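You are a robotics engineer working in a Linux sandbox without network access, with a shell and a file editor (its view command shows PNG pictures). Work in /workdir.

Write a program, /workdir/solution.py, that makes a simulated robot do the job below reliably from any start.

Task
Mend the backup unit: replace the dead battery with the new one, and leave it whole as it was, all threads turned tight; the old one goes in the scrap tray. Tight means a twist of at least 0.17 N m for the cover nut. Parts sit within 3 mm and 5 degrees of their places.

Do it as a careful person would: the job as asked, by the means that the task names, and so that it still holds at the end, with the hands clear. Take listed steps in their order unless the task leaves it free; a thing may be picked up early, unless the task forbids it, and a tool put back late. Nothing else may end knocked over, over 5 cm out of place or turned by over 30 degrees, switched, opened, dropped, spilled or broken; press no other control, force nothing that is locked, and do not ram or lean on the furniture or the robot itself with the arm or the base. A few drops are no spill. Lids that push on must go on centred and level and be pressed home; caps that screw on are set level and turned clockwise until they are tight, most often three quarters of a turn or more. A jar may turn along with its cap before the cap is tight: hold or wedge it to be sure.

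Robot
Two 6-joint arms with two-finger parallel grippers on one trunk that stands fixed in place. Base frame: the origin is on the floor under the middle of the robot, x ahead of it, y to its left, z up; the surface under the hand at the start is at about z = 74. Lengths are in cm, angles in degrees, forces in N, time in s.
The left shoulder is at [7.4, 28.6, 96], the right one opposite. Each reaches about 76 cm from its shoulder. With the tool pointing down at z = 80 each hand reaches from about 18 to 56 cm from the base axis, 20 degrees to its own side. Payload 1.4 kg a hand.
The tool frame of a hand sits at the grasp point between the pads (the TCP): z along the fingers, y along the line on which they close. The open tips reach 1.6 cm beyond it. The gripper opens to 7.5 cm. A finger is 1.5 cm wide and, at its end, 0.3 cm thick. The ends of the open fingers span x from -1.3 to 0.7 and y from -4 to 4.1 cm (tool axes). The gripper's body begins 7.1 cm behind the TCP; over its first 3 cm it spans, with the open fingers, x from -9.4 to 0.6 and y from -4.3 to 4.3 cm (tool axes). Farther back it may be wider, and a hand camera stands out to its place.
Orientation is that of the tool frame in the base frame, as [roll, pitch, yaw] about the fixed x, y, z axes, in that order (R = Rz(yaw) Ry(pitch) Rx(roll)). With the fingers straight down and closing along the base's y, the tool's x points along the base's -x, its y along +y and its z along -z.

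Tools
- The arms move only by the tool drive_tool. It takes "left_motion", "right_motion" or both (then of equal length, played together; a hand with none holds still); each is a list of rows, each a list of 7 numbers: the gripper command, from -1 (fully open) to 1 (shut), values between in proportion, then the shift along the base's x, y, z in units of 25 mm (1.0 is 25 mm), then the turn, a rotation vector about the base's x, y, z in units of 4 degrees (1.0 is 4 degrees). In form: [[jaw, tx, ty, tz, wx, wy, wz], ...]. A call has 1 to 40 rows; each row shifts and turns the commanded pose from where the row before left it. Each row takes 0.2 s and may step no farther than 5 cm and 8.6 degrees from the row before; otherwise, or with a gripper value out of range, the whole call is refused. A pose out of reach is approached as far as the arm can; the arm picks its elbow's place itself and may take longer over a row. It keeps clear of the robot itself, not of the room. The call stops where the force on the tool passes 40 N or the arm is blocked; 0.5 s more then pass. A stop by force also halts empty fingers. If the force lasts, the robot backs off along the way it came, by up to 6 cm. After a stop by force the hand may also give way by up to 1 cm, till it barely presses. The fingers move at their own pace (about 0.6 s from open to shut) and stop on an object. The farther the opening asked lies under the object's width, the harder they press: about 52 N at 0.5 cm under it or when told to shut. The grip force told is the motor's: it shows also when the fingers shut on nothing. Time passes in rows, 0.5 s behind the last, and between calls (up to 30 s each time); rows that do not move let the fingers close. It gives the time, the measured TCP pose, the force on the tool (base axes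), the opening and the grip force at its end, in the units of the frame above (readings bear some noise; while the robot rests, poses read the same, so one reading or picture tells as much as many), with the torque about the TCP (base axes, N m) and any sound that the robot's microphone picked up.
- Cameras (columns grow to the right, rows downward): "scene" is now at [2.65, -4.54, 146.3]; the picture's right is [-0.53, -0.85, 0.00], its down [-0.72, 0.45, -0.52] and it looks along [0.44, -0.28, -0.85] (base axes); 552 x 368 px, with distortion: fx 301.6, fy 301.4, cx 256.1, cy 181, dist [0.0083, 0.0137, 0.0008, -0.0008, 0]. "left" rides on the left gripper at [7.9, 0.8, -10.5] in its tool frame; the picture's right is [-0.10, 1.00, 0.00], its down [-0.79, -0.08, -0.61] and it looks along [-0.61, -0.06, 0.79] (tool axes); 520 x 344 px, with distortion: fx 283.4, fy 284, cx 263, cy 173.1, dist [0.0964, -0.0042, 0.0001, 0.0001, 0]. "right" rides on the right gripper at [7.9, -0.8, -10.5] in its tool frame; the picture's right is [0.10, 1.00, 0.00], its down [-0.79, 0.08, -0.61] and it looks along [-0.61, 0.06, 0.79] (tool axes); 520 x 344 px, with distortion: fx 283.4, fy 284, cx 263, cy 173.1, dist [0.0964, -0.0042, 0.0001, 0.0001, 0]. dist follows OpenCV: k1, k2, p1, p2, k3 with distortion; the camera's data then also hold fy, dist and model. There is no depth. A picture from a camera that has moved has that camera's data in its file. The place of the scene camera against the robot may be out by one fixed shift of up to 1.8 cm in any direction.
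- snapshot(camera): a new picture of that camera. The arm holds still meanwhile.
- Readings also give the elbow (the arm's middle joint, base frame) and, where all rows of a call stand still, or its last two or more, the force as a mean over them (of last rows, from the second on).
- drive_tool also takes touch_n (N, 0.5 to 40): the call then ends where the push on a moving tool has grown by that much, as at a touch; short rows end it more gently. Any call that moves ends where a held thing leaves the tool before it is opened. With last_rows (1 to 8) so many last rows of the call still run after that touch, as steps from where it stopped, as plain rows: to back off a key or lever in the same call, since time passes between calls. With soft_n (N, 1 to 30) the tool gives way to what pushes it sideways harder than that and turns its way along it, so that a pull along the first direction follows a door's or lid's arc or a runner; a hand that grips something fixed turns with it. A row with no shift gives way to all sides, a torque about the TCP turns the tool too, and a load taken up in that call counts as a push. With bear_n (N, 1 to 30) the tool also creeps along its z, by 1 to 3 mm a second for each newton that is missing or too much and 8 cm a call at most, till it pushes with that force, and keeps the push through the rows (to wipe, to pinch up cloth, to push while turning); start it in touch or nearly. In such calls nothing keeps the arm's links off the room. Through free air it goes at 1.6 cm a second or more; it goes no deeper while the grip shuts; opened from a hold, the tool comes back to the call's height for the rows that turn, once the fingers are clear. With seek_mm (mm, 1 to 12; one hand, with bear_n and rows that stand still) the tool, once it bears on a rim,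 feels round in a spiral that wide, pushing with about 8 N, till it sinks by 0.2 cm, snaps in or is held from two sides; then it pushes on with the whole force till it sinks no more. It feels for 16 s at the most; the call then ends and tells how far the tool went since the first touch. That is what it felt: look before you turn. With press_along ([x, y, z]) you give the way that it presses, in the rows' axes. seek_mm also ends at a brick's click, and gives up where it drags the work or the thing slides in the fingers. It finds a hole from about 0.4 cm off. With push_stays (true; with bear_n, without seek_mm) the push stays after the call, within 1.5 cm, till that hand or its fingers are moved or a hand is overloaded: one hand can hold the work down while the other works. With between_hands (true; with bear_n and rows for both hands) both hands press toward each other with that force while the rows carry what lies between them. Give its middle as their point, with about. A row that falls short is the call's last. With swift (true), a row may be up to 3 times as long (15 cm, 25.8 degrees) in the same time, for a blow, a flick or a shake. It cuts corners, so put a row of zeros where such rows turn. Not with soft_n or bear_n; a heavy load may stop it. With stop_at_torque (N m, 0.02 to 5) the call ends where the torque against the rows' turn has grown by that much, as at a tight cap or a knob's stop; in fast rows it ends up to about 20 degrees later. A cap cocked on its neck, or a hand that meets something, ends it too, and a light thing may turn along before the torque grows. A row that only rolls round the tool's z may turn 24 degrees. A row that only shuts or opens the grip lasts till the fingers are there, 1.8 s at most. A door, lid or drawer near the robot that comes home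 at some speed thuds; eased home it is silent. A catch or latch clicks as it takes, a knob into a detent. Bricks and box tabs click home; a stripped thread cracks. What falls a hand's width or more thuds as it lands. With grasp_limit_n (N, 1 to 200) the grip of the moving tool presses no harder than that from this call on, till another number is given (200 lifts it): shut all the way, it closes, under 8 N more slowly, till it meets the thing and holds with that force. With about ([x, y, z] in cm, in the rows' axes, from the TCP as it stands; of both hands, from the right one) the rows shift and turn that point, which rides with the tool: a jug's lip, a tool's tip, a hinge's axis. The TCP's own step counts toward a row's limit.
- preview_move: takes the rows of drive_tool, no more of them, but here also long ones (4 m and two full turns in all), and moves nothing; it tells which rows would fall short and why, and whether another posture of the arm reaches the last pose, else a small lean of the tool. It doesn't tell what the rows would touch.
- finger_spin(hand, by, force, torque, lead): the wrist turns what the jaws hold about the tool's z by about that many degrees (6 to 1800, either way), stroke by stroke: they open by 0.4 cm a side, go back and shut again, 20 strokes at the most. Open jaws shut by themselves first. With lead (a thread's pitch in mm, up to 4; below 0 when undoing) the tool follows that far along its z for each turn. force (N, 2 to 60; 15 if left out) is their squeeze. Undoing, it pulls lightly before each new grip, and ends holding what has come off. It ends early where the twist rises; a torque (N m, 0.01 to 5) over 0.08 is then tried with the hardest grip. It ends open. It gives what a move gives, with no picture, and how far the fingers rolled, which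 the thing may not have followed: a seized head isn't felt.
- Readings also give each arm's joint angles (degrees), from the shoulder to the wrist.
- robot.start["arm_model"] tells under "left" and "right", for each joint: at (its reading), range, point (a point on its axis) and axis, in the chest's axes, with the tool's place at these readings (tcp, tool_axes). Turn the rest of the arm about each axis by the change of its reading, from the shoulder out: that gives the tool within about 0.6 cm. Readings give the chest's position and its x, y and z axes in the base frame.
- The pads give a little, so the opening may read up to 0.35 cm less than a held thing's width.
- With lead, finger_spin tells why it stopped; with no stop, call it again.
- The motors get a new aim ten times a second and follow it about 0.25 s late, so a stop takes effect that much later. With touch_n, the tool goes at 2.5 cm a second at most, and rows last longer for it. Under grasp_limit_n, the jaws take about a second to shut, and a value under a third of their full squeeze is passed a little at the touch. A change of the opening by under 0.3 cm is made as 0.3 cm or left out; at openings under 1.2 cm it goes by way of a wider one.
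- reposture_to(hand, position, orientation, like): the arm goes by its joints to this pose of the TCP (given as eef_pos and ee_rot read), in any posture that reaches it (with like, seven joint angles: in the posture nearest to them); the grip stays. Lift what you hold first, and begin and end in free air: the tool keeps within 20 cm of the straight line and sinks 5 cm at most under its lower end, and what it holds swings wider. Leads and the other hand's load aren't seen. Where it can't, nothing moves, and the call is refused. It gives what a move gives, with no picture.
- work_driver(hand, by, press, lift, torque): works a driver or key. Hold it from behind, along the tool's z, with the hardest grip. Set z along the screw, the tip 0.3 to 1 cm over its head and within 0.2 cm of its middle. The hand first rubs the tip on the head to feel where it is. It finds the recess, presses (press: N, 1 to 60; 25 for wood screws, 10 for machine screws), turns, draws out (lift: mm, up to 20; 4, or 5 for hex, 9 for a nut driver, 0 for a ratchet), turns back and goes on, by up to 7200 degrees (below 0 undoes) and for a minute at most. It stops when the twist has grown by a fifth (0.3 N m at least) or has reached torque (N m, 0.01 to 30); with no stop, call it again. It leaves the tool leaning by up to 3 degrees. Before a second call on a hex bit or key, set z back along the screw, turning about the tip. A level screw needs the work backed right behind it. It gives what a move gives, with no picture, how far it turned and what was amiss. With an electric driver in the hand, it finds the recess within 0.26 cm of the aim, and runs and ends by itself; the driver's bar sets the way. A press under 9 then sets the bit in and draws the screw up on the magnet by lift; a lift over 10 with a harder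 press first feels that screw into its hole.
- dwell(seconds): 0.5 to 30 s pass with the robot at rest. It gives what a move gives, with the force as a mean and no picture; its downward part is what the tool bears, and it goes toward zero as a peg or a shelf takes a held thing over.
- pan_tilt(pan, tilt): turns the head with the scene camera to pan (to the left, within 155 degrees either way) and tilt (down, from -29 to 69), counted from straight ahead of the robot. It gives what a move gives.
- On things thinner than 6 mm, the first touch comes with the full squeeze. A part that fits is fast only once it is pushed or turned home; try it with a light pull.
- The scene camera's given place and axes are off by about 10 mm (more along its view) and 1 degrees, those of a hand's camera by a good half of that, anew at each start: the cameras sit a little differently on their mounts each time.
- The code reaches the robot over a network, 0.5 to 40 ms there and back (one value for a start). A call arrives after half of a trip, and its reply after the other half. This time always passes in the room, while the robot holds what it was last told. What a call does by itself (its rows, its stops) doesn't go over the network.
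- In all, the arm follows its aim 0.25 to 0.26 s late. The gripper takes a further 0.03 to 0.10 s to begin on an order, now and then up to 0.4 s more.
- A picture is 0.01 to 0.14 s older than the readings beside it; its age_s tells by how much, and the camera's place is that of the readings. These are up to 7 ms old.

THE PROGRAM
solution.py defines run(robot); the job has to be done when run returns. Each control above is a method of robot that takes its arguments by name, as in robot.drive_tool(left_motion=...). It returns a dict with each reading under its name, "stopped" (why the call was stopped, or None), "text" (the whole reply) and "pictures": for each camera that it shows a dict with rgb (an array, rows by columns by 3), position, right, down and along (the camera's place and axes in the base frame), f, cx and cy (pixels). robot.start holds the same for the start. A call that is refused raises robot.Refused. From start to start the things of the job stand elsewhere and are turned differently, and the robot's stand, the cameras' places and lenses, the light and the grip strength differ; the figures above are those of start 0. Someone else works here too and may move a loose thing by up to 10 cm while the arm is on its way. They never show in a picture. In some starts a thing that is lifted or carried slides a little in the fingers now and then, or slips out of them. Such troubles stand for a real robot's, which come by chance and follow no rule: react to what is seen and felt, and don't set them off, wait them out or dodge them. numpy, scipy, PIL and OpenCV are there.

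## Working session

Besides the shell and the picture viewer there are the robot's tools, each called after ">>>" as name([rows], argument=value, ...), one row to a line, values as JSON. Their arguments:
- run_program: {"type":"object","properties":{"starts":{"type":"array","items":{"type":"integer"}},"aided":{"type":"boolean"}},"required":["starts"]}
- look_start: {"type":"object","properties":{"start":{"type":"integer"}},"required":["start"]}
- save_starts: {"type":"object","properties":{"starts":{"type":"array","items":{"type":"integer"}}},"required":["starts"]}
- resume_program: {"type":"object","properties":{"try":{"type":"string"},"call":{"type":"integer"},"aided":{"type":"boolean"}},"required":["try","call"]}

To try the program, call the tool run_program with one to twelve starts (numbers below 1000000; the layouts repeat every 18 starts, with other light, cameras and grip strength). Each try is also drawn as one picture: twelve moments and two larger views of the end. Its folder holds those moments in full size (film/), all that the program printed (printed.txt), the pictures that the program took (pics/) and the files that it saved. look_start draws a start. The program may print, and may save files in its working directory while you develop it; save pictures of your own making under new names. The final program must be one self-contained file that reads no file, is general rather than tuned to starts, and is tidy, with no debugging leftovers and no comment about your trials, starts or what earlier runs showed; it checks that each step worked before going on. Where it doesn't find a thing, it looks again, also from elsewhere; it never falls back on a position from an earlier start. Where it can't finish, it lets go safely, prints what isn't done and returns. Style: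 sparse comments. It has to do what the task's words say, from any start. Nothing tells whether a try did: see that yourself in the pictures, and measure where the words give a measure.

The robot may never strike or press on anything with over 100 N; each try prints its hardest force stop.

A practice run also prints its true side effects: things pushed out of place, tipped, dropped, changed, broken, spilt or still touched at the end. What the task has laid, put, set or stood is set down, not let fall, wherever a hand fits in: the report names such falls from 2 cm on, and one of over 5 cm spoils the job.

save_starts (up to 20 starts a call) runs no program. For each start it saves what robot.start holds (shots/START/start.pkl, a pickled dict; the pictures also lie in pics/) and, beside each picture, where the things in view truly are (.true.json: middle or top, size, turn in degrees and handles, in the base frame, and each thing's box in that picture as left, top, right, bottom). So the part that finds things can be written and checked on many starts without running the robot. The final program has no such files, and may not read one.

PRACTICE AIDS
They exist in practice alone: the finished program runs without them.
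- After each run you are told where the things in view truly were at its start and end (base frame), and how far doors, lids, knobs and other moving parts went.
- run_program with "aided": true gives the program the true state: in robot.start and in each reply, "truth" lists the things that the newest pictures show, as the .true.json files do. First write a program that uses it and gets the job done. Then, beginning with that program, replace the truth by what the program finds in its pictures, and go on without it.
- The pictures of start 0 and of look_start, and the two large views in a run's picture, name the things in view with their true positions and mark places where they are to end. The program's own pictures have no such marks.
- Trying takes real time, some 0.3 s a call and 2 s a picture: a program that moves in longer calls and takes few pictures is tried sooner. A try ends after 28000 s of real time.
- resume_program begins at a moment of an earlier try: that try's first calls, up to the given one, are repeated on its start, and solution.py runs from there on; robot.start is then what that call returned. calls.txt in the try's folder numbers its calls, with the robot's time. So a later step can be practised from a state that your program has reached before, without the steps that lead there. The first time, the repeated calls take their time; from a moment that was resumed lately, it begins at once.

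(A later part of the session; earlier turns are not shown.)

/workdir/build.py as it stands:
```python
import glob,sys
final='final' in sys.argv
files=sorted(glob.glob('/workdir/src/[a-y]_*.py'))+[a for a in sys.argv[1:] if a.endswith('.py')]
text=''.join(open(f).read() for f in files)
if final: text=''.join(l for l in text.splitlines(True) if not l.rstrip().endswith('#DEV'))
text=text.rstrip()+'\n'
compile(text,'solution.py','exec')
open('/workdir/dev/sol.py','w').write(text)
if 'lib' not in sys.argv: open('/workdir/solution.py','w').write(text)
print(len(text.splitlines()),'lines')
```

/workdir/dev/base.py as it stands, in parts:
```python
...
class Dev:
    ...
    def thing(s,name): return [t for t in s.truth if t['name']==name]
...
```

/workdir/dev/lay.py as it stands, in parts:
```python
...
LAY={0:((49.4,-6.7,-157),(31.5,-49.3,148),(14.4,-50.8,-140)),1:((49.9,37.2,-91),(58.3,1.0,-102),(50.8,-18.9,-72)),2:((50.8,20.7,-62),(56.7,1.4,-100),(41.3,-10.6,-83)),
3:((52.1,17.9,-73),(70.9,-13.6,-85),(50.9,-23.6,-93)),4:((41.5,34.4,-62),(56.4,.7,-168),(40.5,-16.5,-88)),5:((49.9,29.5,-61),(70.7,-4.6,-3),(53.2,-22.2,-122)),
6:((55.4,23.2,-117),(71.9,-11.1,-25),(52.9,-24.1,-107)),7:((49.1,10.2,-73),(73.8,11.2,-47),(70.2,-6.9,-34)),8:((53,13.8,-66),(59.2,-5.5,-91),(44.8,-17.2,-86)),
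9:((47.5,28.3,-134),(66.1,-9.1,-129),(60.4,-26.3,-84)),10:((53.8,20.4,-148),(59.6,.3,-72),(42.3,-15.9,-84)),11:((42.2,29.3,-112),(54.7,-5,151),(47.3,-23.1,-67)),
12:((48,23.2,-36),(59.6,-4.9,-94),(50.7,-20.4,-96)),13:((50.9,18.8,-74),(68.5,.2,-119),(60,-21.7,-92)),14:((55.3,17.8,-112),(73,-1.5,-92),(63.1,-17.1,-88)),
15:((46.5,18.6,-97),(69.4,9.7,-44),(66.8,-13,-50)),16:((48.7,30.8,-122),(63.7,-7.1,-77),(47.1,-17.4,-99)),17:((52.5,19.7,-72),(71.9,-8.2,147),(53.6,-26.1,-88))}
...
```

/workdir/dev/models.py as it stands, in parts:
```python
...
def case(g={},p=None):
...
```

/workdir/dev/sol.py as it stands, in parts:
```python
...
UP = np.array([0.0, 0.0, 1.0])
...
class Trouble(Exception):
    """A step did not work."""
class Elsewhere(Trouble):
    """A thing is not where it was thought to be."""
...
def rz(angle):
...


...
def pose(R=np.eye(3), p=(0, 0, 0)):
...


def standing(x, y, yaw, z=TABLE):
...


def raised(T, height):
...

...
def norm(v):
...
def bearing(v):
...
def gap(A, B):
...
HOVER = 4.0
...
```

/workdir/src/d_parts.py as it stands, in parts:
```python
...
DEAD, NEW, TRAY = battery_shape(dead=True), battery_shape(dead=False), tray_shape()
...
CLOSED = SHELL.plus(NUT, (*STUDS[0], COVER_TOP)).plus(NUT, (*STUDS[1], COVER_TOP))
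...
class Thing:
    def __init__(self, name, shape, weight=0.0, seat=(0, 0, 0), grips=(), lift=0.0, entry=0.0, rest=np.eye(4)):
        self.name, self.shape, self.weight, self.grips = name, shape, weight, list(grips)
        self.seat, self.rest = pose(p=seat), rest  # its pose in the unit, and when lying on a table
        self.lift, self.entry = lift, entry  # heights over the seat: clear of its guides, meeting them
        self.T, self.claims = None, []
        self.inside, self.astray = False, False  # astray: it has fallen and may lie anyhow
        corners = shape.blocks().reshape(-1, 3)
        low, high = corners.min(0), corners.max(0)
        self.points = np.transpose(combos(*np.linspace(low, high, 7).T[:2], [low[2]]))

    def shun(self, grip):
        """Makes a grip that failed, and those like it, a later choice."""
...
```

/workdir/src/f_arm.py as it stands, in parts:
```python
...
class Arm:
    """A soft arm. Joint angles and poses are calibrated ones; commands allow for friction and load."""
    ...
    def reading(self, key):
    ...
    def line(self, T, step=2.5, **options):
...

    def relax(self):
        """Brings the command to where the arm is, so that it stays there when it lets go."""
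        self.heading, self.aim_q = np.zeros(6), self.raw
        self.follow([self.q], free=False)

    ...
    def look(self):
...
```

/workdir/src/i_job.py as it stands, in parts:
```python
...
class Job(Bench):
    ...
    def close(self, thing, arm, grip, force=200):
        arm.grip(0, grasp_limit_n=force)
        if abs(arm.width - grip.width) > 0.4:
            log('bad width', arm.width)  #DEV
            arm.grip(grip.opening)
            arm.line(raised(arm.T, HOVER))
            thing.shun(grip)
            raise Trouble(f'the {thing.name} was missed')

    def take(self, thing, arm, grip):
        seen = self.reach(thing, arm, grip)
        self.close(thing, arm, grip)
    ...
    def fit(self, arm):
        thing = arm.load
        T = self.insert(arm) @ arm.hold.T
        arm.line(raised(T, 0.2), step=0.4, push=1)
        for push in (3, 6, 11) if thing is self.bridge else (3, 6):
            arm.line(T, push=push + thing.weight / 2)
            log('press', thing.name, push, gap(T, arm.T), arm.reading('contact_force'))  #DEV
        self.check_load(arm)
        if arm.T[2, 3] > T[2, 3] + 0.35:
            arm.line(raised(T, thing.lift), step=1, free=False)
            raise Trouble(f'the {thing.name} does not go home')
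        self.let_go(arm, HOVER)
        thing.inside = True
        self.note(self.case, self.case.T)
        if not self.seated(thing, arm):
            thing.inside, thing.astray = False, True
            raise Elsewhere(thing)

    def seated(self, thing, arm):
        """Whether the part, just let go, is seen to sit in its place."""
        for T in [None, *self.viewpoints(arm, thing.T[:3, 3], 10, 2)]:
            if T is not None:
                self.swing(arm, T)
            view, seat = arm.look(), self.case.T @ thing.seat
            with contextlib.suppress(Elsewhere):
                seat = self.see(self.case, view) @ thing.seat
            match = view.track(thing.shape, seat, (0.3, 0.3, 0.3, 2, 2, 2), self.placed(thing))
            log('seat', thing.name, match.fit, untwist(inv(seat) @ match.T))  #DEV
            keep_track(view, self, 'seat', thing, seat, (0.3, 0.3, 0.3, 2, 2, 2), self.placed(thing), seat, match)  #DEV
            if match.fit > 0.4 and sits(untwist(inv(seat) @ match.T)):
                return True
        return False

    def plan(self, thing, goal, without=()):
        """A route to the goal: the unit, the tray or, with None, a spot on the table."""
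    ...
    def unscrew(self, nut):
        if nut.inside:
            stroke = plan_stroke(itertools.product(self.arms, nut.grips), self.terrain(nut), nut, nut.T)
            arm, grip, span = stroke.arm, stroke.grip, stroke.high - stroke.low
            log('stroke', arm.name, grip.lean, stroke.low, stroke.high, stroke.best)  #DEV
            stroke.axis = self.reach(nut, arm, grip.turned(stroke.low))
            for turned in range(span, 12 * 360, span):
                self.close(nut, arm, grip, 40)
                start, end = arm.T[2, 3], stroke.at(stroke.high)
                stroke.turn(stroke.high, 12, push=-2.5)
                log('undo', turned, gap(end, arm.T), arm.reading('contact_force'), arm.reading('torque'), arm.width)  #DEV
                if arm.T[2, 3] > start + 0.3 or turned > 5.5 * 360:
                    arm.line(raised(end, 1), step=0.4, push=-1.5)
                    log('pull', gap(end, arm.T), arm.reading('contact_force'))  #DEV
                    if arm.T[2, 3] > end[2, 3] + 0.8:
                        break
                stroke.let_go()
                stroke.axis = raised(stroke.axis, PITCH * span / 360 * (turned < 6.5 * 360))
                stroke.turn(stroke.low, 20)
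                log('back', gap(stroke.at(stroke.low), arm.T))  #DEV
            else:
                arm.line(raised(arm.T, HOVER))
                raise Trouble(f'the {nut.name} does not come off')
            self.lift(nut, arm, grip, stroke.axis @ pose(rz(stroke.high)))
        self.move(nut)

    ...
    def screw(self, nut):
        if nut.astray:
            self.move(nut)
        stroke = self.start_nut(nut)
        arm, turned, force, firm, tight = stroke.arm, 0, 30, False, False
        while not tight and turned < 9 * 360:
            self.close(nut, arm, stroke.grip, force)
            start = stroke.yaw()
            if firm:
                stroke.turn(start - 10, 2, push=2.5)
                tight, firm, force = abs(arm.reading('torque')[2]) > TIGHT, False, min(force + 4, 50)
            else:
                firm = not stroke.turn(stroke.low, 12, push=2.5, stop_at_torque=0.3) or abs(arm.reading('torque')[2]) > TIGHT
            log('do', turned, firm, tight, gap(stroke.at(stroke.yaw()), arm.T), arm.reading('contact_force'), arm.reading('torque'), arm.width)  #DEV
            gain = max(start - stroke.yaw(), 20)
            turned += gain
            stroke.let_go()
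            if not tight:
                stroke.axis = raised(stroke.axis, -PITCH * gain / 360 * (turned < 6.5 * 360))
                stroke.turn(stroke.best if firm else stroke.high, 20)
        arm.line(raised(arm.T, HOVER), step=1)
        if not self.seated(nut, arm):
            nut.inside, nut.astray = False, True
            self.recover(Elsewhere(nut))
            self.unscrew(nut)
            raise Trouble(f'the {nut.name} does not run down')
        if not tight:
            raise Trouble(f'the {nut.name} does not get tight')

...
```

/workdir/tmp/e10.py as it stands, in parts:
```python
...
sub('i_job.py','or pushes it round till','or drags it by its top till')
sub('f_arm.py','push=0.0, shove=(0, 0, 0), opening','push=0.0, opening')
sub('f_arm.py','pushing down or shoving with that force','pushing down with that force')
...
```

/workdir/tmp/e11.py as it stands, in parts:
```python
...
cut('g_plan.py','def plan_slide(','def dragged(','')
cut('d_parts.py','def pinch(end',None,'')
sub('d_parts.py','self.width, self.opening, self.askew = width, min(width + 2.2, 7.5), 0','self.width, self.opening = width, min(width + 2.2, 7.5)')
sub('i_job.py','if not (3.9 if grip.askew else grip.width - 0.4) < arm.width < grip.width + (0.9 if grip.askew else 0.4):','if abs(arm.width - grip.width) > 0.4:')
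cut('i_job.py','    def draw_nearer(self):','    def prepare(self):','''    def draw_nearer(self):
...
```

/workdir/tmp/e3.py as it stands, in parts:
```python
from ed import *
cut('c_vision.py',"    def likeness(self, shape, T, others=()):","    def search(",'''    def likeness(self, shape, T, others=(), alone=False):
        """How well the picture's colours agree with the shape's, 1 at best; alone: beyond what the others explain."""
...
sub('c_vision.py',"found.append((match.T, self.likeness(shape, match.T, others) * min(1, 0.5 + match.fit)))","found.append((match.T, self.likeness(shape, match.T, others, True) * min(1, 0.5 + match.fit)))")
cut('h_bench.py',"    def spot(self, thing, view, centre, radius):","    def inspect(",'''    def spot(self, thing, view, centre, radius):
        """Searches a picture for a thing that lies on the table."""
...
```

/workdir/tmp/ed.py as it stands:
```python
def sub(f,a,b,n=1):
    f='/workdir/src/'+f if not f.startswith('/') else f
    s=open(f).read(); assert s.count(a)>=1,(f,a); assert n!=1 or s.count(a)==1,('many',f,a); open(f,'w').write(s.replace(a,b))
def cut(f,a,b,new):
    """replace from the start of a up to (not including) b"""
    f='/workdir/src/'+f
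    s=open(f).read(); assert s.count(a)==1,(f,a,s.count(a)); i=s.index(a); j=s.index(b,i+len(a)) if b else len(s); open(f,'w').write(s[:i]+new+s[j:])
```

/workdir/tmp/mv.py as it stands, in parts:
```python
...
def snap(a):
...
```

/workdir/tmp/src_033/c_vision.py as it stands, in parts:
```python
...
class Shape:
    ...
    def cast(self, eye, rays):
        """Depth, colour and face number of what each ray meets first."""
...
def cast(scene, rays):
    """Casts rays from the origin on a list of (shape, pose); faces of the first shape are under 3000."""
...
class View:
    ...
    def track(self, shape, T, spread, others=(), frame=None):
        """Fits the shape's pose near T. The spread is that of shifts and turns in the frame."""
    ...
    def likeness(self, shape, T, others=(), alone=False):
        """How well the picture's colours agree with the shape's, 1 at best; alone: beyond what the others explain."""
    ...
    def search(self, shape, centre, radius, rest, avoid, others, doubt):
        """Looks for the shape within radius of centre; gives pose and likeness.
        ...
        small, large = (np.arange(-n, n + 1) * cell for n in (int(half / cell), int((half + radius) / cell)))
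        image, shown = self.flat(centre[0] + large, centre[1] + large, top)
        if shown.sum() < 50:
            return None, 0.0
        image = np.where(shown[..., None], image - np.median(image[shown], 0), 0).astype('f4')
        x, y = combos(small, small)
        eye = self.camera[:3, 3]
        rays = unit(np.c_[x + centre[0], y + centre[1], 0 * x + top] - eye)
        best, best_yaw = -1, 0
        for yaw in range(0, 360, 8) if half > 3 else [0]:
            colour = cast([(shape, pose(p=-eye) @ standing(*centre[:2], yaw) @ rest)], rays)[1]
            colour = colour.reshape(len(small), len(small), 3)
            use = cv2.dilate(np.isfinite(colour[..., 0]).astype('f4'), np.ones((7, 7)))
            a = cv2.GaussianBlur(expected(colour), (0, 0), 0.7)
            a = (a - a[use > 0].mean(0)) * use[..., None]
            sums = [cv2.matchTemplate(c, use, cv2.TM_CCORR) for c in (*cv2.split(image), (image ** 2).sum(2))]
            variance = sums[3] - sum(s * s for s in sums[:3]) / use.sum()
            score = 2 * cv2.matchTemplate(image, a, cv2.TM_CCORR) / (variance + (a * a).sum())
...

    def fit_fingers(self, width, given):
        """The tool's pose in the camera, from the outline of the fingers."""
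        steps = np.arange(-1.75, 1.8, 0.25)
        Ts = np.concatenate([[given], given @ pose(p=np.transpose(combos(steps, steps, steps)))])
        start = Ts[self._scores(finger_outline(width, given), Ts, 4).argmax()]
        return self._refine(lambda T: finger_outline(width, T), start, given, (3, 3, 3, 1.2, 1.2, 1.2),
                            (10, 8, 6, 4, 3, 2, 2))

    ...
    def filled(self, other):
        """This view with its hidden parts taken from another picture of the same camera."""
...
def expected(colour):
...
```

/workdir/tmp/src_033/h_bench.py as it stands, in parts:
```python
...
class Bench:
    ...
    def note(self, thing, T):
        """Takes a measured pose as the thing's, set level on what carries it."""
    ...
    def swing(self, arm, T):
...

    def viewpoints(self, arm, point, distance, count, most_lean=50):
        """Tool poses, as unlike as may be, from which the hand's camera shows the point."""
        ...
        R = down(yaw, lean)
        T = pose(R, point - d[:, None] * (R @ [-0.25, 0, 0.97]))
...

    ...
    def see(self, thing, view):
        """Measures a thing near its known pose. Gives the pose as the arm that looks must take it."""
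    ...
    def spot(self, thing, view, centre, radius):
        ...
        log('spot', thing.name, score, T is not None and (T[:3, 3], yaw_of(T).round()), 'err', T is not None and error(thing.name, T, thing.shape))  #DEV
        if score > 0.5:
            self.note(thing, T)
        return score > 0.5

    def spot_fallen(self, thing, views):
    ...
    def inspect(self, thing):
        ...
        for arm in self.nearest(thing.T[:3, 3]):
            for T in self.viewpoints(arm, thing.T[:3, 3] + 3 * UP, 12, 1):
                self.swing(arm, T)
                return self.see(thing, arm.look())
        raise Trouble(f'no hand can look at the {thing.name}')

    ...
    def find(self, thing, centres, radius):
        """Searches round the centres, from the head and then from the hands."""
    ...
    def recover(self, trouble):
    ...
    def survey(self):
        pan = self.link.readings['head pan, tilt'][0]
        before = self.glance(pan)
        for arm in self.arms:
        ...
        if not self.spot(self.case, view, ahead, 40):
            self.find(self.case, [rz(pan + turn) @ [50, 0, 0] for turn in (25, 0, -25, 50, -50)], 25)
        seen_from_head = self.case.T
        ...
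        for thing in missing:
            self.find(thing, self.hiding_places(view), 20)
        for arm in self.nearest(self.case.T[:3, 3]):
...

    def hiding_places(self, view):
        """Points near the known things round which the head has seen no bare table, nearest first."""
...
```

```bash
cd /workdir/tmp && cat mv.py | head -40; cat > e12.py <<'EOF'
from ed import *
cut('c_vision.py','        best, best_yaw = -1, 0\n','    def fit_fingers','''        yaws, scores = np.arange(0, 360, 8 if half > 3 else 360), []
        for yaw in yaws:
            colour = cast([(shape, pose(p=-eye) @ standing(*centre[:2], yaw) @ rest)], rays)[1]
            colour = colour.reshape(len(small), len(small), 3)
            use = cv2.dilate(np.isfinite(colour[..., 0]).astype('f4'), np.ones((7, 7)))
            a = cv2.GaussianBlur(expected(colour), (0, 0), 0.7)
            a = (a - a[use > 0].mean(0)) * use[..., None]
            sums = [cv2.matchTemplate(c, use, cv2.TM_CCORR) for c in (*cv2.split(image), (image ** 2).sum(2))]
            variance = sums[3] - sum(s * s for s in sums[:3]) / use.sum()
            scores.append(2 * cv2.matchTemplate(image, a, cv2.TM_CCORR) / (variance + (a * a).sum()))
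        scores, found = np.array(scores), []
        places = centre[:2] + (np.indices(scores[0].shape).transpose(1, 2, 0) - len(scores[0]) // 2) * cell
        scores[:, norm(places - centre[:2]) > radius] = -1
        for place in avoid:
            scores[:, norm(places - place[:2]) < 2.5] = -1
        for _ in range(9 if half > 3 else 3):
            k, i, j = np.unravel_index(scores.argmax(), scores.shape)
            alike = np.cos(np.radians(yaws - yaws[k])) > 0.6
            scores[alike[:, None, None] & (norm(places - places[i, j]) < 0.66 * half)] = -1
            match = self.track(shape, standing(*places[i, j], yaws[k]) @ rest, (2 * cell, 2 * cell, *doubt, 5), others)
            found.append((match.T, self.likeness(shape, match.T, others, True) * min(1, 0.5 + match.fit)))
        return max(found, key=lambda f: f[1])

''')
EOF
python e12.py && cd .. && python build.py lib && cat > tmp/s1.py <<'EOF'
from mv import *
from lay import LAY
import glob,re
for d in sorted(glob.glob('/workdir/runs/02[89]_*')+glob.glob('/workdir/runs/034_*')):
    run,st=re.search(r'(\d+)_start(\d+)',d).groups(); st=int(st)
    a,b=snap(f'{int(run)}:{st}:0'),snap(f'{int(run)}:{st}:1'); v=b.filled(a)
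    U,N,Tr=(standing(*p) for p in LAY[st%18]); out=[]; t=time.time()
    ahead=rz(bearing(v.camera[:3,2]))@[55,0,0]
    for shape,T,c,r,av in ((CLOSED,U,ahead,40,[]),(NEW,N,(ahead+U[:3,3])/2,55,[U[:3,3]]),(TRAY,Tr,(ahead+U[:3,3])/2,55,[U[:3,3],N[:3,3]])):
        F,s=v.search(shape,c,r,np.eye(4),av,[],(.5,1,1)); out.append('%.2f %s'%(s,gap(T,F)[[0,1,5]].round(1)))
    print(run,st,*out,'t%.0f'%(time.time()-t),flush=True)
EOF
cd tmp && timeout 570 python s1.py
```

```text
import sys,glob; sys.path.insert(0,'/workdir/dev')
from sol import *
def many(f):
    o=[]; f=open(f,'rb')
    while True:
        try: o.append(pickle.load(f))
        except EOFError: return o
def snap(a):
    r,s,i=map(int,a.split(':')); e=pickle.load(open(f'/workdir/runs/{r:03d}_start{s}/snap{i:03d}.pkl','rb'))
    v=View(e['pic']); v.camera=e['camera']; v.hidden=np.unpackbits(e['hidden'])[:v.hidden.size].reshape(v.hidden.shape)>0; v.e=e
    m=f'/workdir/runs/{r:03d}_start{s}/marks{i:03d}.pkl'
    if os.path.exists(m): v.marks=pickle.load(open(m,'rb'))
    return v
def image(v,sc=1,flip=True,label='',gam=.7):
    im=(255*(v.picture['rgb'][:,:,::-1]/255.)**gam).astype('u1'); im=cv2.resize(im,None,fx=sc,fy=sc,interpolation=cv2.INTER_CUBIC)
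    for uv,g in getattr(v,'marks',[]):
        for p,k in zip(uv,g): cv2.circle(im,tuple(np.round((p+.5)*sc-.5).astype(int)),1 if sc>1.4 else 0,(0,255,0) if k else (0,0,255),-1)
    if flip and v.e['cam']!='scene': im=im[::-1,::-1]
    im=np.ascontiguousarray(cv2.resize(im,(int(520*sc),int(344*sc)))); cv2.putText(im,label,(5,16),0,.5,(0,255,255),1); return im
def sheet(ims,cols):
    while len(ims)%cols: ims.append(ims[0]*0)
    cv2.imwrite('/workdir/tmp/a.png',np.vstack([np.hstack(ims[i:i+cols]) for i in range(0,len(ims),cols)]))
if __name__=='__main__':
    sheet([image(snap(a),float(sys.argv[2]),label=a) for a in sys.argv[3:]],int(sys.argv[1]))
2005 lines
028 19 0.81 [ 2.5  0.4 -1. ] 0.75 [ 1.7  0.2 -1.6] 0.70 [  1.4   0.6 178. ] t8
028 22 0.79 [ 0.  -0.9 -0.8] 0.75 [ 0.2 -1.1  0.1] 0.70 [  0.1  -1.2 178.9] t8
028 28 0.65 [ 1.9  1.3 -0.7] 0.68 [2.1 1.3 0.6] 0.65 [  1.7   1.4 179.5] t8
028 30 0.78 [-0.1 -1.1  0. ] 0.72 [ 0.8 -1.2  0.7] 0.65 [  0.8  -1.5 180. ] t8
029 18 0.74 [-1.2 -0.7  0.7] 0.65 [-0.4 -1.2  1.5] 0.20 [  14.1    2.6 -174.2] t8
029 21 0.80 [-0.1  2.2 -0.3] 0.70 [-1.6  2.6 -2.3] 0.65 [ -1.2   2.8 179.9] t8
029 23 0.82 [ 1.4 -0.5 -0.5] 0.76 [-0.2 -0.6 -1. ] 0.67 [ -0.2   0.1 178.9] t8
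029 25 0.78 [-0.9  0.8  1. ] 0.77 [-1.1  1.1  0.2] 0.76 [-1.2  1.1  1.2] t8
029 31 0.75 [-0.1 -0.3  0.1] 0.76 [-0.7 -0.2  2. ] 0.62 [-1.1  0.1 -0.3] t8
029 32 0.68 [0.1 1.  0.3] 0.72 [-0.4  1.2  0.9] 0.59 [ -0.2   1.3 179.6] t8
034 34 0.76 [-0.5  0.1  0. ] 0.73 [ 0.2  0.1 -0.2] 0.66 [ 0.  -0.   0.4] t8
034 35 0.81 [ 0.3 -1.2 -0.2] 0.80 [ 1.5 -1.4  0.4] 0.64 [ 1.2 -1.7 -0.7] t8
034 39 0.79 [-1.9 -0.5  0.3] 0.69 [-0.7 -1.  -0.1] 0.65 [ -1.4  -1.  179.4] t8
034 50 0.69 [1.1 1.5 0.6] 0.70 [0.5 1.8 0.9] 0.62 [ 1.1  2.  -0.3] t8
```

```bash
cd /workdir && grep -v "snap\|offset\|calibration" runs/029_start18/log.txt | head -24 | cut -c1-170; cd tmp && python mv.py 2 1.1 29:18:0 29:18:1
```

```text
0 0 === STEP 0 find the things cpu 0
4 2 mount 0.91 [ 0.49  0.03 -0.26  0.03  0.02 -0.48]
6 7 travel left 0 0 [-55.  -5.  92.  75.  90.   0.] miss [ 0.29 -0.18  0.72 -0.37  0.39  0.19]
8 8 mount 0.63 [ 0.42  0.19 -0.25  0.01  0.02 -0.56]
11 9 mount 0.92 [-0.47 -0.57  1.24  1.06 -0.18 -0.4 ]
13 13 travel right 0 0 [-55.  -5.  92.  75.  90.   0.] miss [-0.25  0.17 -0.57  0.37  0.49 -0.12]
15 14 mount 0.92 [-0.54 -0.5   1.25  0.83 -0.11 -0.52]
17 15 spot backup unit 0.74 (array([48.21, -7.43, 73.73]), np.float64(-156.0)) err [-1.14 -0.72 -0.22  0.74]
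17 15 spot new battery 0.65 (array([ 31.1 , -50.44,  74.  ]), np.float64(149.0)) err [-0.38 -1.13  0.    1.44]
17 15 spot scrap tray 0.19 (array([ 31.05, -48.38,  74.09]), np.float64(-44.0)) err [16.65  2.42  0.14 96.15]
19 21 spot scrap tray 0.26 (array([ -2.91, -40.21,  74.08]), np.float64(1.0)) err [-17.31  10.59   0.13 141.08]
20 26 travel right 0 0 [-63. -22. 128.  74.  90. -93.] miss [ 0.06 -0.4   0.57 -0.14 -0.69  0.2 ]
21 26 spot scrap tray 0.29 (array([ 10.22, -47.89,  73.85]), np.float64(87.0)) err [  -4.17    2.91   -0.1  -133.34]
22 30 travel right 0 0 [-73. -10. 122.  58.  90.   2.] miss [ 0.21  0.46 -0.02 -0.04 -0.14 -0.21]
23 30 spot scrap tray 0.62 (array([ 13.66, -52.25,  74.31]), np.float64(38.0)) err [ -0.74  -1.44   0.31 177.58]
24 36 travel right 0 0 [28. 43. 65. 62. 90. -2.] miss [ 0.1   0.13 -0.23  0.11 -0.59  0.17]
26 39 travel right 0 0 [ 27.  -5. 145. -10.  87.  -2.] miss [ 0.15  0.44 -0.09 -0.1   0.41 -0.51]
28 42 travel right 0 0 [  2.  21. 110.  30.  43. -64.] miss [ 0.03  0.37 -0.27 -0.3   0.08  0.11]
30 48 travel right 1 1 [ 48.  18. 105.  36. 125.  56.] miss [ 0.03  0.03  0.14 -0.18  0.35  0.01]
32 52 travel right 0 0 [ 15.  36.  69.  70.  70. 106.] miss [-0.    0.27 -0.19 -0.14  0.11 -0.  ]
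34 59 travel right 0 0 [ 41.  43.  63.  72. 109. -94.] miss [ 0.01  0.2  -0.28  0.46 -0.09  0.07]
36 62 travel right 0 0 [ 12.  34.  75.  65.  60. -76.] miss [-0.02  0.31  0.06 -0.06  0.09 -0.27]
38 68 travel right 0 0 [-55.  -5.  92.  75.  90.   0.] miss [ 0.19  0.42 -0.34  0.39  0.05  0.22]
39 73 travel left 0 0 [39. 48. 52. 60. 88. -5.] miss [ 0.22 -0.39  0.78 -0.7  -0.64  0.2 ]
```

View /workdir/tmp/a.png

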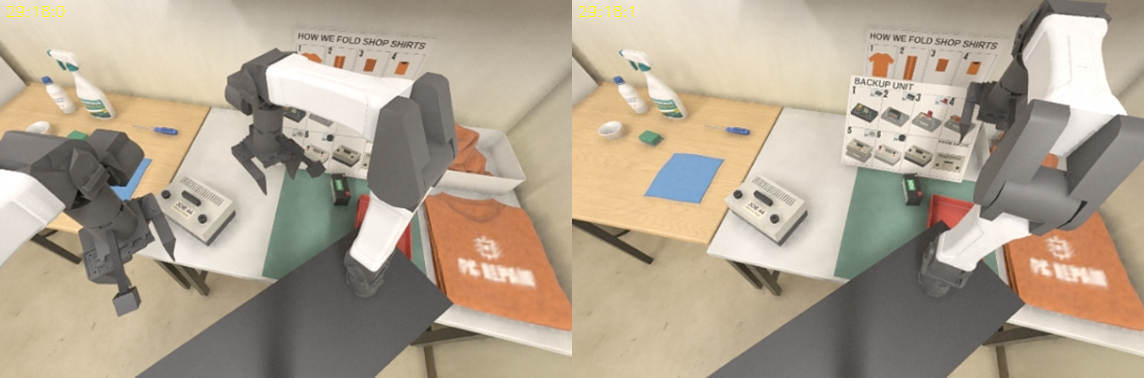

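```bash
cd /workdir/tmp && cat > e13.py <<'EOF'
from ed import *
sub('h_bench.py',"        pan = self.link.readings['head pan, tilt'][0]\n","        pan = self.link.robot.start['head pan, tilt'][0]\n")
sub('h_bench.py',"""            self.swing(arm, T)
            yield arm.look()
""","""            if self.try_swing(arm, T):
                yield arm.look()
""")
sub('h_bench.py',"""    def viewpoints(self""","""    def try_swing(self, arm, T):
        try:
            self.swing(arm, T)
        except Elsewhere:
            raise
        except Trouble:
            return False
        return True

    def viewpoints(self""")
sub('h_bench.py',"""            self.swing(arm, T)
            view = arm.look()
            doubt""","""            if not self.try_swing(arm, T):
                continue
            view = arm.look()
            doubt""")
sub('h_bench.py',"""            for T in self.viewpoints(arm, thing.T[:3, 3] + 3 * UP, 12, 1):
                self.swing(arm, T)
                return self.see(thing, arm.look())
""","""            for T in self.viewpoints(arm, thing.T[:3, 3] + 3 * UP, 12, 2):
                if self.try_swing(arm, T):
                    return self.see(thing, arm.look())
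""")
sub('h_bench.py',"""        if score > 0.5:
            self.note(thing, T)
        return score > 0.5
""","""        thing.hunch = [T[:3, 3]] if score > 0.3 else []
        if score > 0.5:
            self.note(thing, T)
        return score > 0.5
""")
sub('h_bench.py',"self.find(thing, self.hiding_places(view), 20)","self.find(thing, [*thing.hunch, *self.hiding_places(view)], 20)")
sub('h_bench.py',"self.find(self.case, [rz(pan + turn) @ [50, 0, 0] for turn in (25, 0, -25, 50, -50)], 25)","self.find(self.case, self.case.hunch + [rz(pan + turn) @ [50, 0, 0] for turn in (25, 0, -25, 50, -50)], 25)")
sub('d_parts.py',"self.T, self.claims = None, []","self.T, self.hunch, self.claims = None, [], []")
sub('i_job.py',"""            arm.line(raised(arm.T, HOVER))
            thing.shun(grip)
            raise Trouble(f'the {thing.name} was missed')
""","""            arm.line(raised(arm.T, HOVER))
            if thing.inside:
                self.check_seat(thing, arm)
            thing.shun(grip)
            raise Trouble(f'the {thing.name} was missed')
""")
sub('i_job.py',"""        if not self.seated(thing, arm):
            thing.inside, thing.astray = False, True
            raise Elsewhere(thing)

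    def seated(self, thing, arm):
        \"\"\"Whether the part, just let go, is seen to sit in its place.\"\"\"
        for T in [None, *self.viewpoints(arm, thing.T[:3, 3], 10, 2)]:
            if T is not None:
                self.swing(arm, T)
""","""        self.check_seat(thing, arm)

    def check_seat(self, thing, arm):
        \"\"\"Raises unless the part, just let go, is seen to sit in its place.\"\"\"
        for T in [None, *self.viewpoints(arm, thing.T[:3, 3], 10, 2)]:
            if T is not None:
                self.try_swing(arm, T)
""")
sub('i_job.py',"""                return True
        return False

    def plan(""","""                return
        thing.inside, thing.astray = False, True
        raise Elsewhere(thing)

    def plan(""")
sub('i_job.py',"""        if not self.seated(nut, arm):
            nut.inside, nut.astray = False, True
            self.recover(Elsewhere(nut))
            self.unscrew(nut)
            raise Trouble(f'the {nut.name} does not run down')
""","""        try:
            self.check_seat(nut, arm)
        except Elsewhere as trouble:
            self.recover(trouble)
            self.unscrew(nut)
            raise Trouble(f'the {nut.name} does not run down') from trouble
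""")
sub('i_job.py',"""                if arm.T[2, 3] > start + 0.3 or turned > 5.5 * 360:
                    arm.line(raised(end, 1), step=0.4, push=-1.5)
                    log('pull', gap(end, arm.T), arm.reading('contact_force'))  #DEV
                    if arm.T[2, 3] > end[2, 3] + 0.8:
                        break
""","""                if (arm.T[2, 3] > start + 0.3 or turned > 5.5 * 360) and all(arm.pulls(end, height) for height in (1, 2)):
                    break
""")
sub('f_arm.py',"""    def relax(self):""","""    def pulls(self, T, height):
        \"\"\"Pulls lightly at what is gripped at the pose T; tells whether it comes up.\"\"\"
        self.line(raised(T, height), step=0.4, push=-1.5)
        log('pull', gap(T, self.T), self.reading('contact_force'))  #DEV
        return self.T[2, 3] > T[2, 3] + 0.45 * height

    def relax(self):""")
EOF
python e13.py && cd .. && cat > tmp/x_nut.py <<'EOF'


def pulls(self, T, height):
    if height == 1: self.line(raised(T, height), step=0.4, push=-1.5)
    log('pull', gap(T, self.T), self.reading('contact_force'))
    return self.T[2, 3] > T[2, 3] + 0.8


Arm.pulls = pulls
_steps = Job.steps
Job.steps = lambda self: _steps(self)[:3]
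EOF
python build.py tmp/x_nut.py; grep "STEP" runs/034_start39/log.txt; cd tmp; python mv.py 2 1.2 34:39:24 34:39:25
```

```text
2032 lines
0 0 === STEP 0 find the things cpu 0
46 81 === STEP 1 bring the new battery within reach cpu 16
87 146 === STEP 2 take off the left nut cpu 26
```

View /workdir/tmp/a.png

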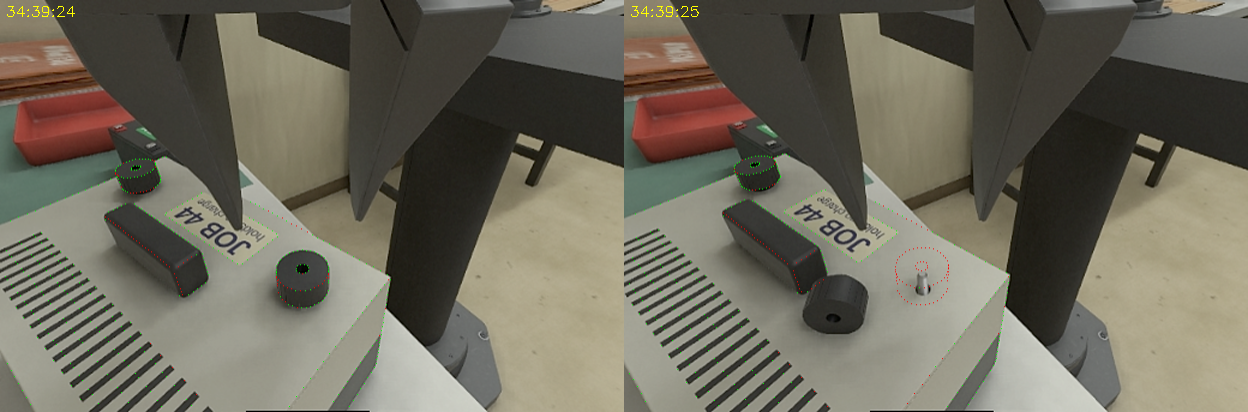

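```bash
cd /workdir && python build.py
```

```text
2021 lines
```

>>> run_program(starts=[38,42,44,45,47,51,53,36,48,57], aided=true)

```text
start 38: the program ran to its end; ended at 1027 s after 577 calls; force stops 0; side effects: none; picture: runs/035_start38/film.png
truly, at the start (base frame, cm): backup unit case middle [50.8, 20.7, 78.9], turned -62.0 degrees; new battery middle [56.7, 1.4, 76.8], turned -100.0 degrees; backup unit cover middle [50.8, 20.7, 81.5], turned -62.0 degrees; cover nut middle [44.6, 25.6, 83.6], turned -62.0 degrees; cover nut middle [51.5, 12.9, 83.6], turned -62.0 degrees; scrap tray top [41.3, -10.6, 74.4], turned -83.0 degrees; scrap tray middle [41.3, -10.6, 75.7], turned -83.0 degrees
truly, at the end (base frame, cm): backup unit case middle [50.8, 20.8, 78.9], turned -62.0 degrees; backup unit cover middle [50.6, 20.8, 81.5], turned -62.0 degrees; cover nut middle [44.7, 25.7, 83.6], turned -16.0 degrees; cover nut middle [51.4, 13.0, 83.6], turned -170.0 degrees; dead battery middle [40.6, -10.4, 77.2], turned -3.0 degrees; folded orange t-shirt middle [50.7, -42.7, 76.9], turned -89.0 degrees; folded orange t-shirt middle [52.5, -43.4, 74.9], turned -91.0 degrees
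The battery is replaced and the unit is closed.

start 42: the program ran to its end; ended at 1402 s after 806 calls; force stops 0; side effects: none; picture: runs/035_start42/film.png
truly, at the start (base frame, cm): backup unit case middle [55.4, 23.2, 78.9], turned -117.0 degrees; new battery middle [71.9, -11.1, 76.8], turned -25.0 degrees; backup unit cover middle [55.4, 23.2, 81.5], turned -117.0 degrees; cover nut middle [55.9, 31.0, 83.6], turned -117.0 degrees; cover nut middle [49.4, 18.2, 83.6], turned -117.0 degrees; scrap tray top [52.9, -24.1, 74.4], turned -107.0 degrees; scrap tray middle [52.9, -24.1, 75.7], turned -107.0 degrees
truly, at the end (base frame, cm): backup unit case middle [54.8, 23.1, 78.9], turned -113.0 degrees; backup unit cover middle [54.6, 23.0, 81.5], turned -113.0 degrees; cover nut middle [54.7, 30.9, 83.6], turned -142.0 degrees; cover nut middle [49.1, 17.6, 83.6], turned -147.0 degrees; dead battery middle [52.4, -24.2, 77.2], turned 163.0 degrees
The battery is replaced and the unit is closed.

start 44: the program ran to its end; ended at 1239 s after 734 calls; force stops 0; side effects: none; picture: runs/035_start44/film.png
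truly, at the start (base frame, cm): backup unit case middle [53.0, 13.8, 78.9], turned -66.0 degrees; new battery middle [59.2, -5.5, 76.8], turned -91.0 degrees; backup unit cover middle [53.0, 13.8, 81.5], turned -66.0 degrees; cover nut middle [47.3, 19.1, 83.6], turned -66.0 degrees; cover nut middle [53.1, 5.9, 83.6], turned -66.0 degrees; scrap tray top [44.8, -17.2, 74.4], turned -86.0 degrees; scrap tray middle [44.8, -17.2, 75.7], turned -86.0 degrees
truly, at the end (base frame, cm): backup unit case middle [53.0, 13.7, 78.9], turned -67.0 degrees; backup unit cover middle [53.0, 13.8, 81.5], turned -67.0 degrees; cover nut middle [47.3, 19.1, 83.6], turned -22.0 degrees; cover nut middle [53.1, 5.9, 83.6], turned -129.0 degrees; dead battery middle [43.5, -17.6, 77.2], turned -26.0 degrees; folded orange t-shirt middle [50.7, -47.7, 76.9], turned -89.0 degrees; folded orange t-shirt middle [52.5, -48.4, 74.9], turned -91.0 degrees
The battery is replaced and the unit is closed.

start 45: the program ran to its end; ended at 1092 s after 593 calls; force stops 0; side effects: none; picture: runs/035_start45/film.png
truly, at the start (base frame, cm): backup unit case middle [47.5, 28.3, 78.9], turned -134.0 degrees; new battery middle [66.1, -9.1, 76.8], turned -129.0 degrees; backup unit cover middle [47.5, 28.3, 81.5], turned -134.0 degrees; cover nut middle [50.4, 35.6, 83.6], turned -134.0 degrees; cover nut middle [40.3, 25.3, 83.6], turned -134.0 degrees; scrap tray top [60.4, -26.3, 74.4], turned -84.0 degrees
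truly, at the end (base frame, cm): backup unit case middle [47.5, 28.3, 78.9], turned -135.0 degrees; backup unit cover middle [47.4, 28.4, 81.5], turned -135.0 degrees; cover nut middle [50.4, 35.6, 83.6], turned -69.0 degrees; cover nut middle [40.2, 25.3, 83.6], turned -130.0 degrees; dead battery middle [59.4, -26.5, 77.2], turned -175.0 degrees
The battery is replaced and the unit is closed.

start 47: the program ran to its end; ended at 1052 s after 572 calls; force stops 0; side effects: none; picture: runs/035_start47/film.png
truly, at the start (base frame, cm): backup unit case middle [42.2, 29.3, 78.9], turned -112.0 degrees; new battery middle [54.7, -5.0, 76.8], turned 151.0 degrees; backup unit cover middle [42.2, 29.3, 81.5], turned -112.0 degrees; cover nut middle [42.0, 37.1, 83.6], turned -112.0 degrees; cover nut middle [36.6, 23.8, 83.6], turned -112.0 degrees; scrap tray top [47.3, -23.1, 74.4], turned -67.0 degrees; scrap tray middle [47.3, -23.1, 75.7], turned -67.0 degrees
truly, at the end (base frame, cm): backup unit case middle [42.0, 29.3, 78.9], turned -112.0 degrees; backup unit cover middle [42.0, 29.3, 81.5], turned -112.0 degrees; cover nut middle [41.9, 37.1, 83.6], turned -97.0 degrees; cover nut middle [36.5, 23.8, 83.6], turned -106.0 degrees; dead battery middle [45.9, -23.7, 77.2], turned 22.0 degrees; scrap tray top [47.3, -23.1, 74.4], turned -67.0 degrees; folded orange t-shirt middle [45.7, -52.7, 76.9], turned -89.0 degrees; folded orange t-shirt middle [47.5, -53.4, 74.9], turned -91.0 degrees; screen cloth middle [48.2, 65.2, 74.3], its own corners [[38.7, 54.5, 74.3], [58.4, 55.6, 74.3], [57.3, 75.4, 74.3], [37.6, 74.3, 74.3]], 100% lying open
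The battery is replaced and the unit is closed.

start 51: the program ran to its end; ended at 1144 s after 634 calls; force stops 0; side effects: none; picture: runs/035_start51/film.png
truly, at the start (base frame, cm): backup unit case middle [46.5, 18.6, 78.9], turned -97.0 degrees; new battery middle [69.4, 9.7, 76.8], turned -44.0 degrees; backup unit cover middle [46.5, 18.6, 81.5], turned -97.0 degrees; cover nut middle [44.3, 26.1, 83.6], turned -97.0 degrees; cover nut middle [42.5, 11.8, 83.6], turned -97.0 degrees; scrap tray top [66.8, -13.0, 74.4], turned -50.0 degrees; backup unit leaflet middle [72.6, 36.3, 87.3], turned -42.0 degrees
truly, at the end (base frame, cm): backup unit case middle [46.5, 18.5, 78.9], turned -97.0 degrees; backup unit cover middle [46.4, 18.5, 81.5], turned -97.0 degrees; cover nut middle [44.4, 26.0, 83.6], turned -60.0 degrees; cover nut middle [42.6, 11.8, 83.6], turned -120.0 degrees; dead battery middle [65.2, -12.9, 77.2], turned -140.0 degrees; scrap tray top [66.8, -13.0, 74.4], turned -50.0 degrees; screen cloth middle [9.2, 59.0, 74.3], its own corners [[10.1, 44.7, 74.3], [23.2, 59.4, 74.3], [8.4, 72.7, 74.3], [-4.7, 57.9, 74.3]], 100% lying open; screwdriver middle [29.3, 74.2, 75.1], turned -135.0 degrees
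The battery is replaced and the unit is closed.

start 53: the program ran to its end; ended at 1147 s after 635 calls; force stops 0; side effects: none; picture: runs/035_start53/film.png
truly, at the start (base frame, cm): backup unit case middle [52.5, 19.7, 78.9], turned -72.0 degrees; new battery middle [71.9, -8.2, 76.8], turned 147.0 degrees; backup unit cover middle [52.5, 19.7, 81.5], turned -72.0 degrees; cover nut middle [47.3, 25.6, 83.6], turned -72.0 degrees; cover nut middle [51.7, 11.9, 83.6], turned -72.0 degrees; scrap tray top [53.6, -26.1, 74.4], turned -88.0 degrees; scrap tray middle [53.6, -26.1, 75.7], turned -88.0 degrees
truly, at the end (base frame, cm): backup unit case middle [52.4, 19.7, 78.9], turned -72.0 degrees; backup unit cover middle [52.4, 19.8, 81.5], turned -72.0 degrees; cover nut middle [47.3, 25.6, 83.6], turned 13.0 degrees; cover nut middle [51.6, 11.9, 83.6], turned -96.0 degrees; dead battery middle [52.9, -26.1, 77.2], turned 2.0 degrees; scrap tray top [53.6, -26.1, 74.4], turned -88.0 degrees
The battery is replaced and the unit is closed.

start 36: the program ran to its end; ended at 1183 s after 678 calls; force stops 0; side effects: none; picture: runs/035_start36/film.png
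truly, at the start (base frame, cm): backup unit case middle [49.4, -6.7, 78.9], turned -157.0 degrees; new battery middle [31.5, -49.3, 76.8], turned 148.0 degrees; backup unit cover middle [49.4, -6.7, 81.5], turned -157.0 degrees; cover nut middle [54.8, -1.0, 83.6], turned -157.0 degrees; cover nut middle [41.6, -6.6, 83.6], turned -157.0 degrees; scrap tray middle [14.4, -50.8, 75.7], turned -140.0 degrees; backup unit leaflet middle [47.0, -58.8, 87.3], turned -135.0 degrees
truly, at the end (base frame, cm): backup unit case middle [49.4, -6.6, 78.9], turned -158.0 degrees; new battery middle [48.5, -4.7, 77.6], turned -158.0 degrees; clamp bar middle [48.1, -3.7, 81.2], turned -158.0 degrees; backup unit cover middle [49.2, -6.6, 81.5], turned -158.0 degrees; contact bridge middle [49.8, -7.6, 80.3], turned -158.0 degrees; cover nut middle [54.9, -1.0, 83.6], turned 15.0 degrees; cover nut middle [41.6, -6.5, 83.6], turned -121.0 degrees; dead battery middle [14.0, -50.0, 77.2], turned 130.0 degrees; scrap tray middle [14.4, -50.8, 75.7], turned -140.0 degrees; backup unit leaflet middle [47.0, -58.8, 87.3], turned -135.0 degrees; folded orange t-shirt middle [-5.0, -69.6, 76.9], turned -134.0 degrees; folded orange t-shirt middle [-4.2, -71.3, 74.9], turned -136.0 degrees
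The battery is replaced and the unit is closed.

start 48: the program ran to its end; ended at 1193 s after 704 calls; force stops 0; side effects: none; picture: runs/035_start48/film.png
truly, at the start (base frame, cm): backup unit case middle [48.0, 23.2, 78.9], turned -36.0 degrees; new battery middle [59.6, -4.9, 76.8], turned -94.0 degrees; backup unit cover middle [48.0, 23.2, 81.5], turned -36.0 degrees; cover nut middle [40.3, 25.0, 83.6], turned -36.0 degrees; cover nut middle [52.0, 16.5, 83.6], turned -36.0 degrees; scrap tray top [50.7, -20.4, 74.4], turned -96.0 degrees; scrap tray middle [50.7, -20.4, 75.7], turned -96.0 degrees
truly, at the end (base frame, cm): backup unit case middle [47.9, 23.2, 78.9], turned -36.0 degrees; backup unit cover middle [47.8, 23.2, 81.5], turned -37.0 degrees; cover nut middle [40.3, 25.0, 83.6], turned -11.0 degrees; cover nut middle [51.8, 16.4, 83.6], turned -117.0 degrees; dead battery middle [50.4, -20.5, 77.2], turned 174.0 degrees; folded orange t-shirt middle [50.7, -47.7, 76.9], turned -89.0 degrees; folded orange t-shirt middle [52.5, -48.4, 74.9], turned -91.0 degrees
The battery is replaced and the unit is closed.

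start 57: the program ran to its end; ended at 1234 s after 691 calls; force stops 0; side effects: none; picture: runs/035_start57/film.png
truly, at the start (base frame, cm): backup unit case middle [52.1, 17.9, 78.9], turned -73.0 degrees; new battery middle [70.9, -13.6, 76.8], turned -85.0 degrees; backup unit cover middle [52.1, 17.9, 81.5], turned -73.0 degrees; cover nut middle [47.0, 23.8, 83.6], turned -73.0 degrees; cover nut middle [51.3, 10.1, 83.6], turned -73.0 degrees; scrap tray middle [50.9, -23.6, 75.7], turned -93.0 degrees
truly, at the end (base frame, cm): backup unit case middle [52.1, 17.9, 78.9], turned -73.0 degrees; backup unit cover middle [52.1, 18.0, 81.5], turned -72.0 degrees; cover nut middle [47.0, 23.8, 83.6], turned -21.0 degrees; cover nut middle [51.3, 10.1, 83.6], turned -83.0 degrees; dead battery middle [50.6, -23.7, 77.2], turned -2.0 degrees; scrap tray top [50.8, -23.6, 74.4], turned -93.0 degrees
The battery is replaced and the unit is closed.
```

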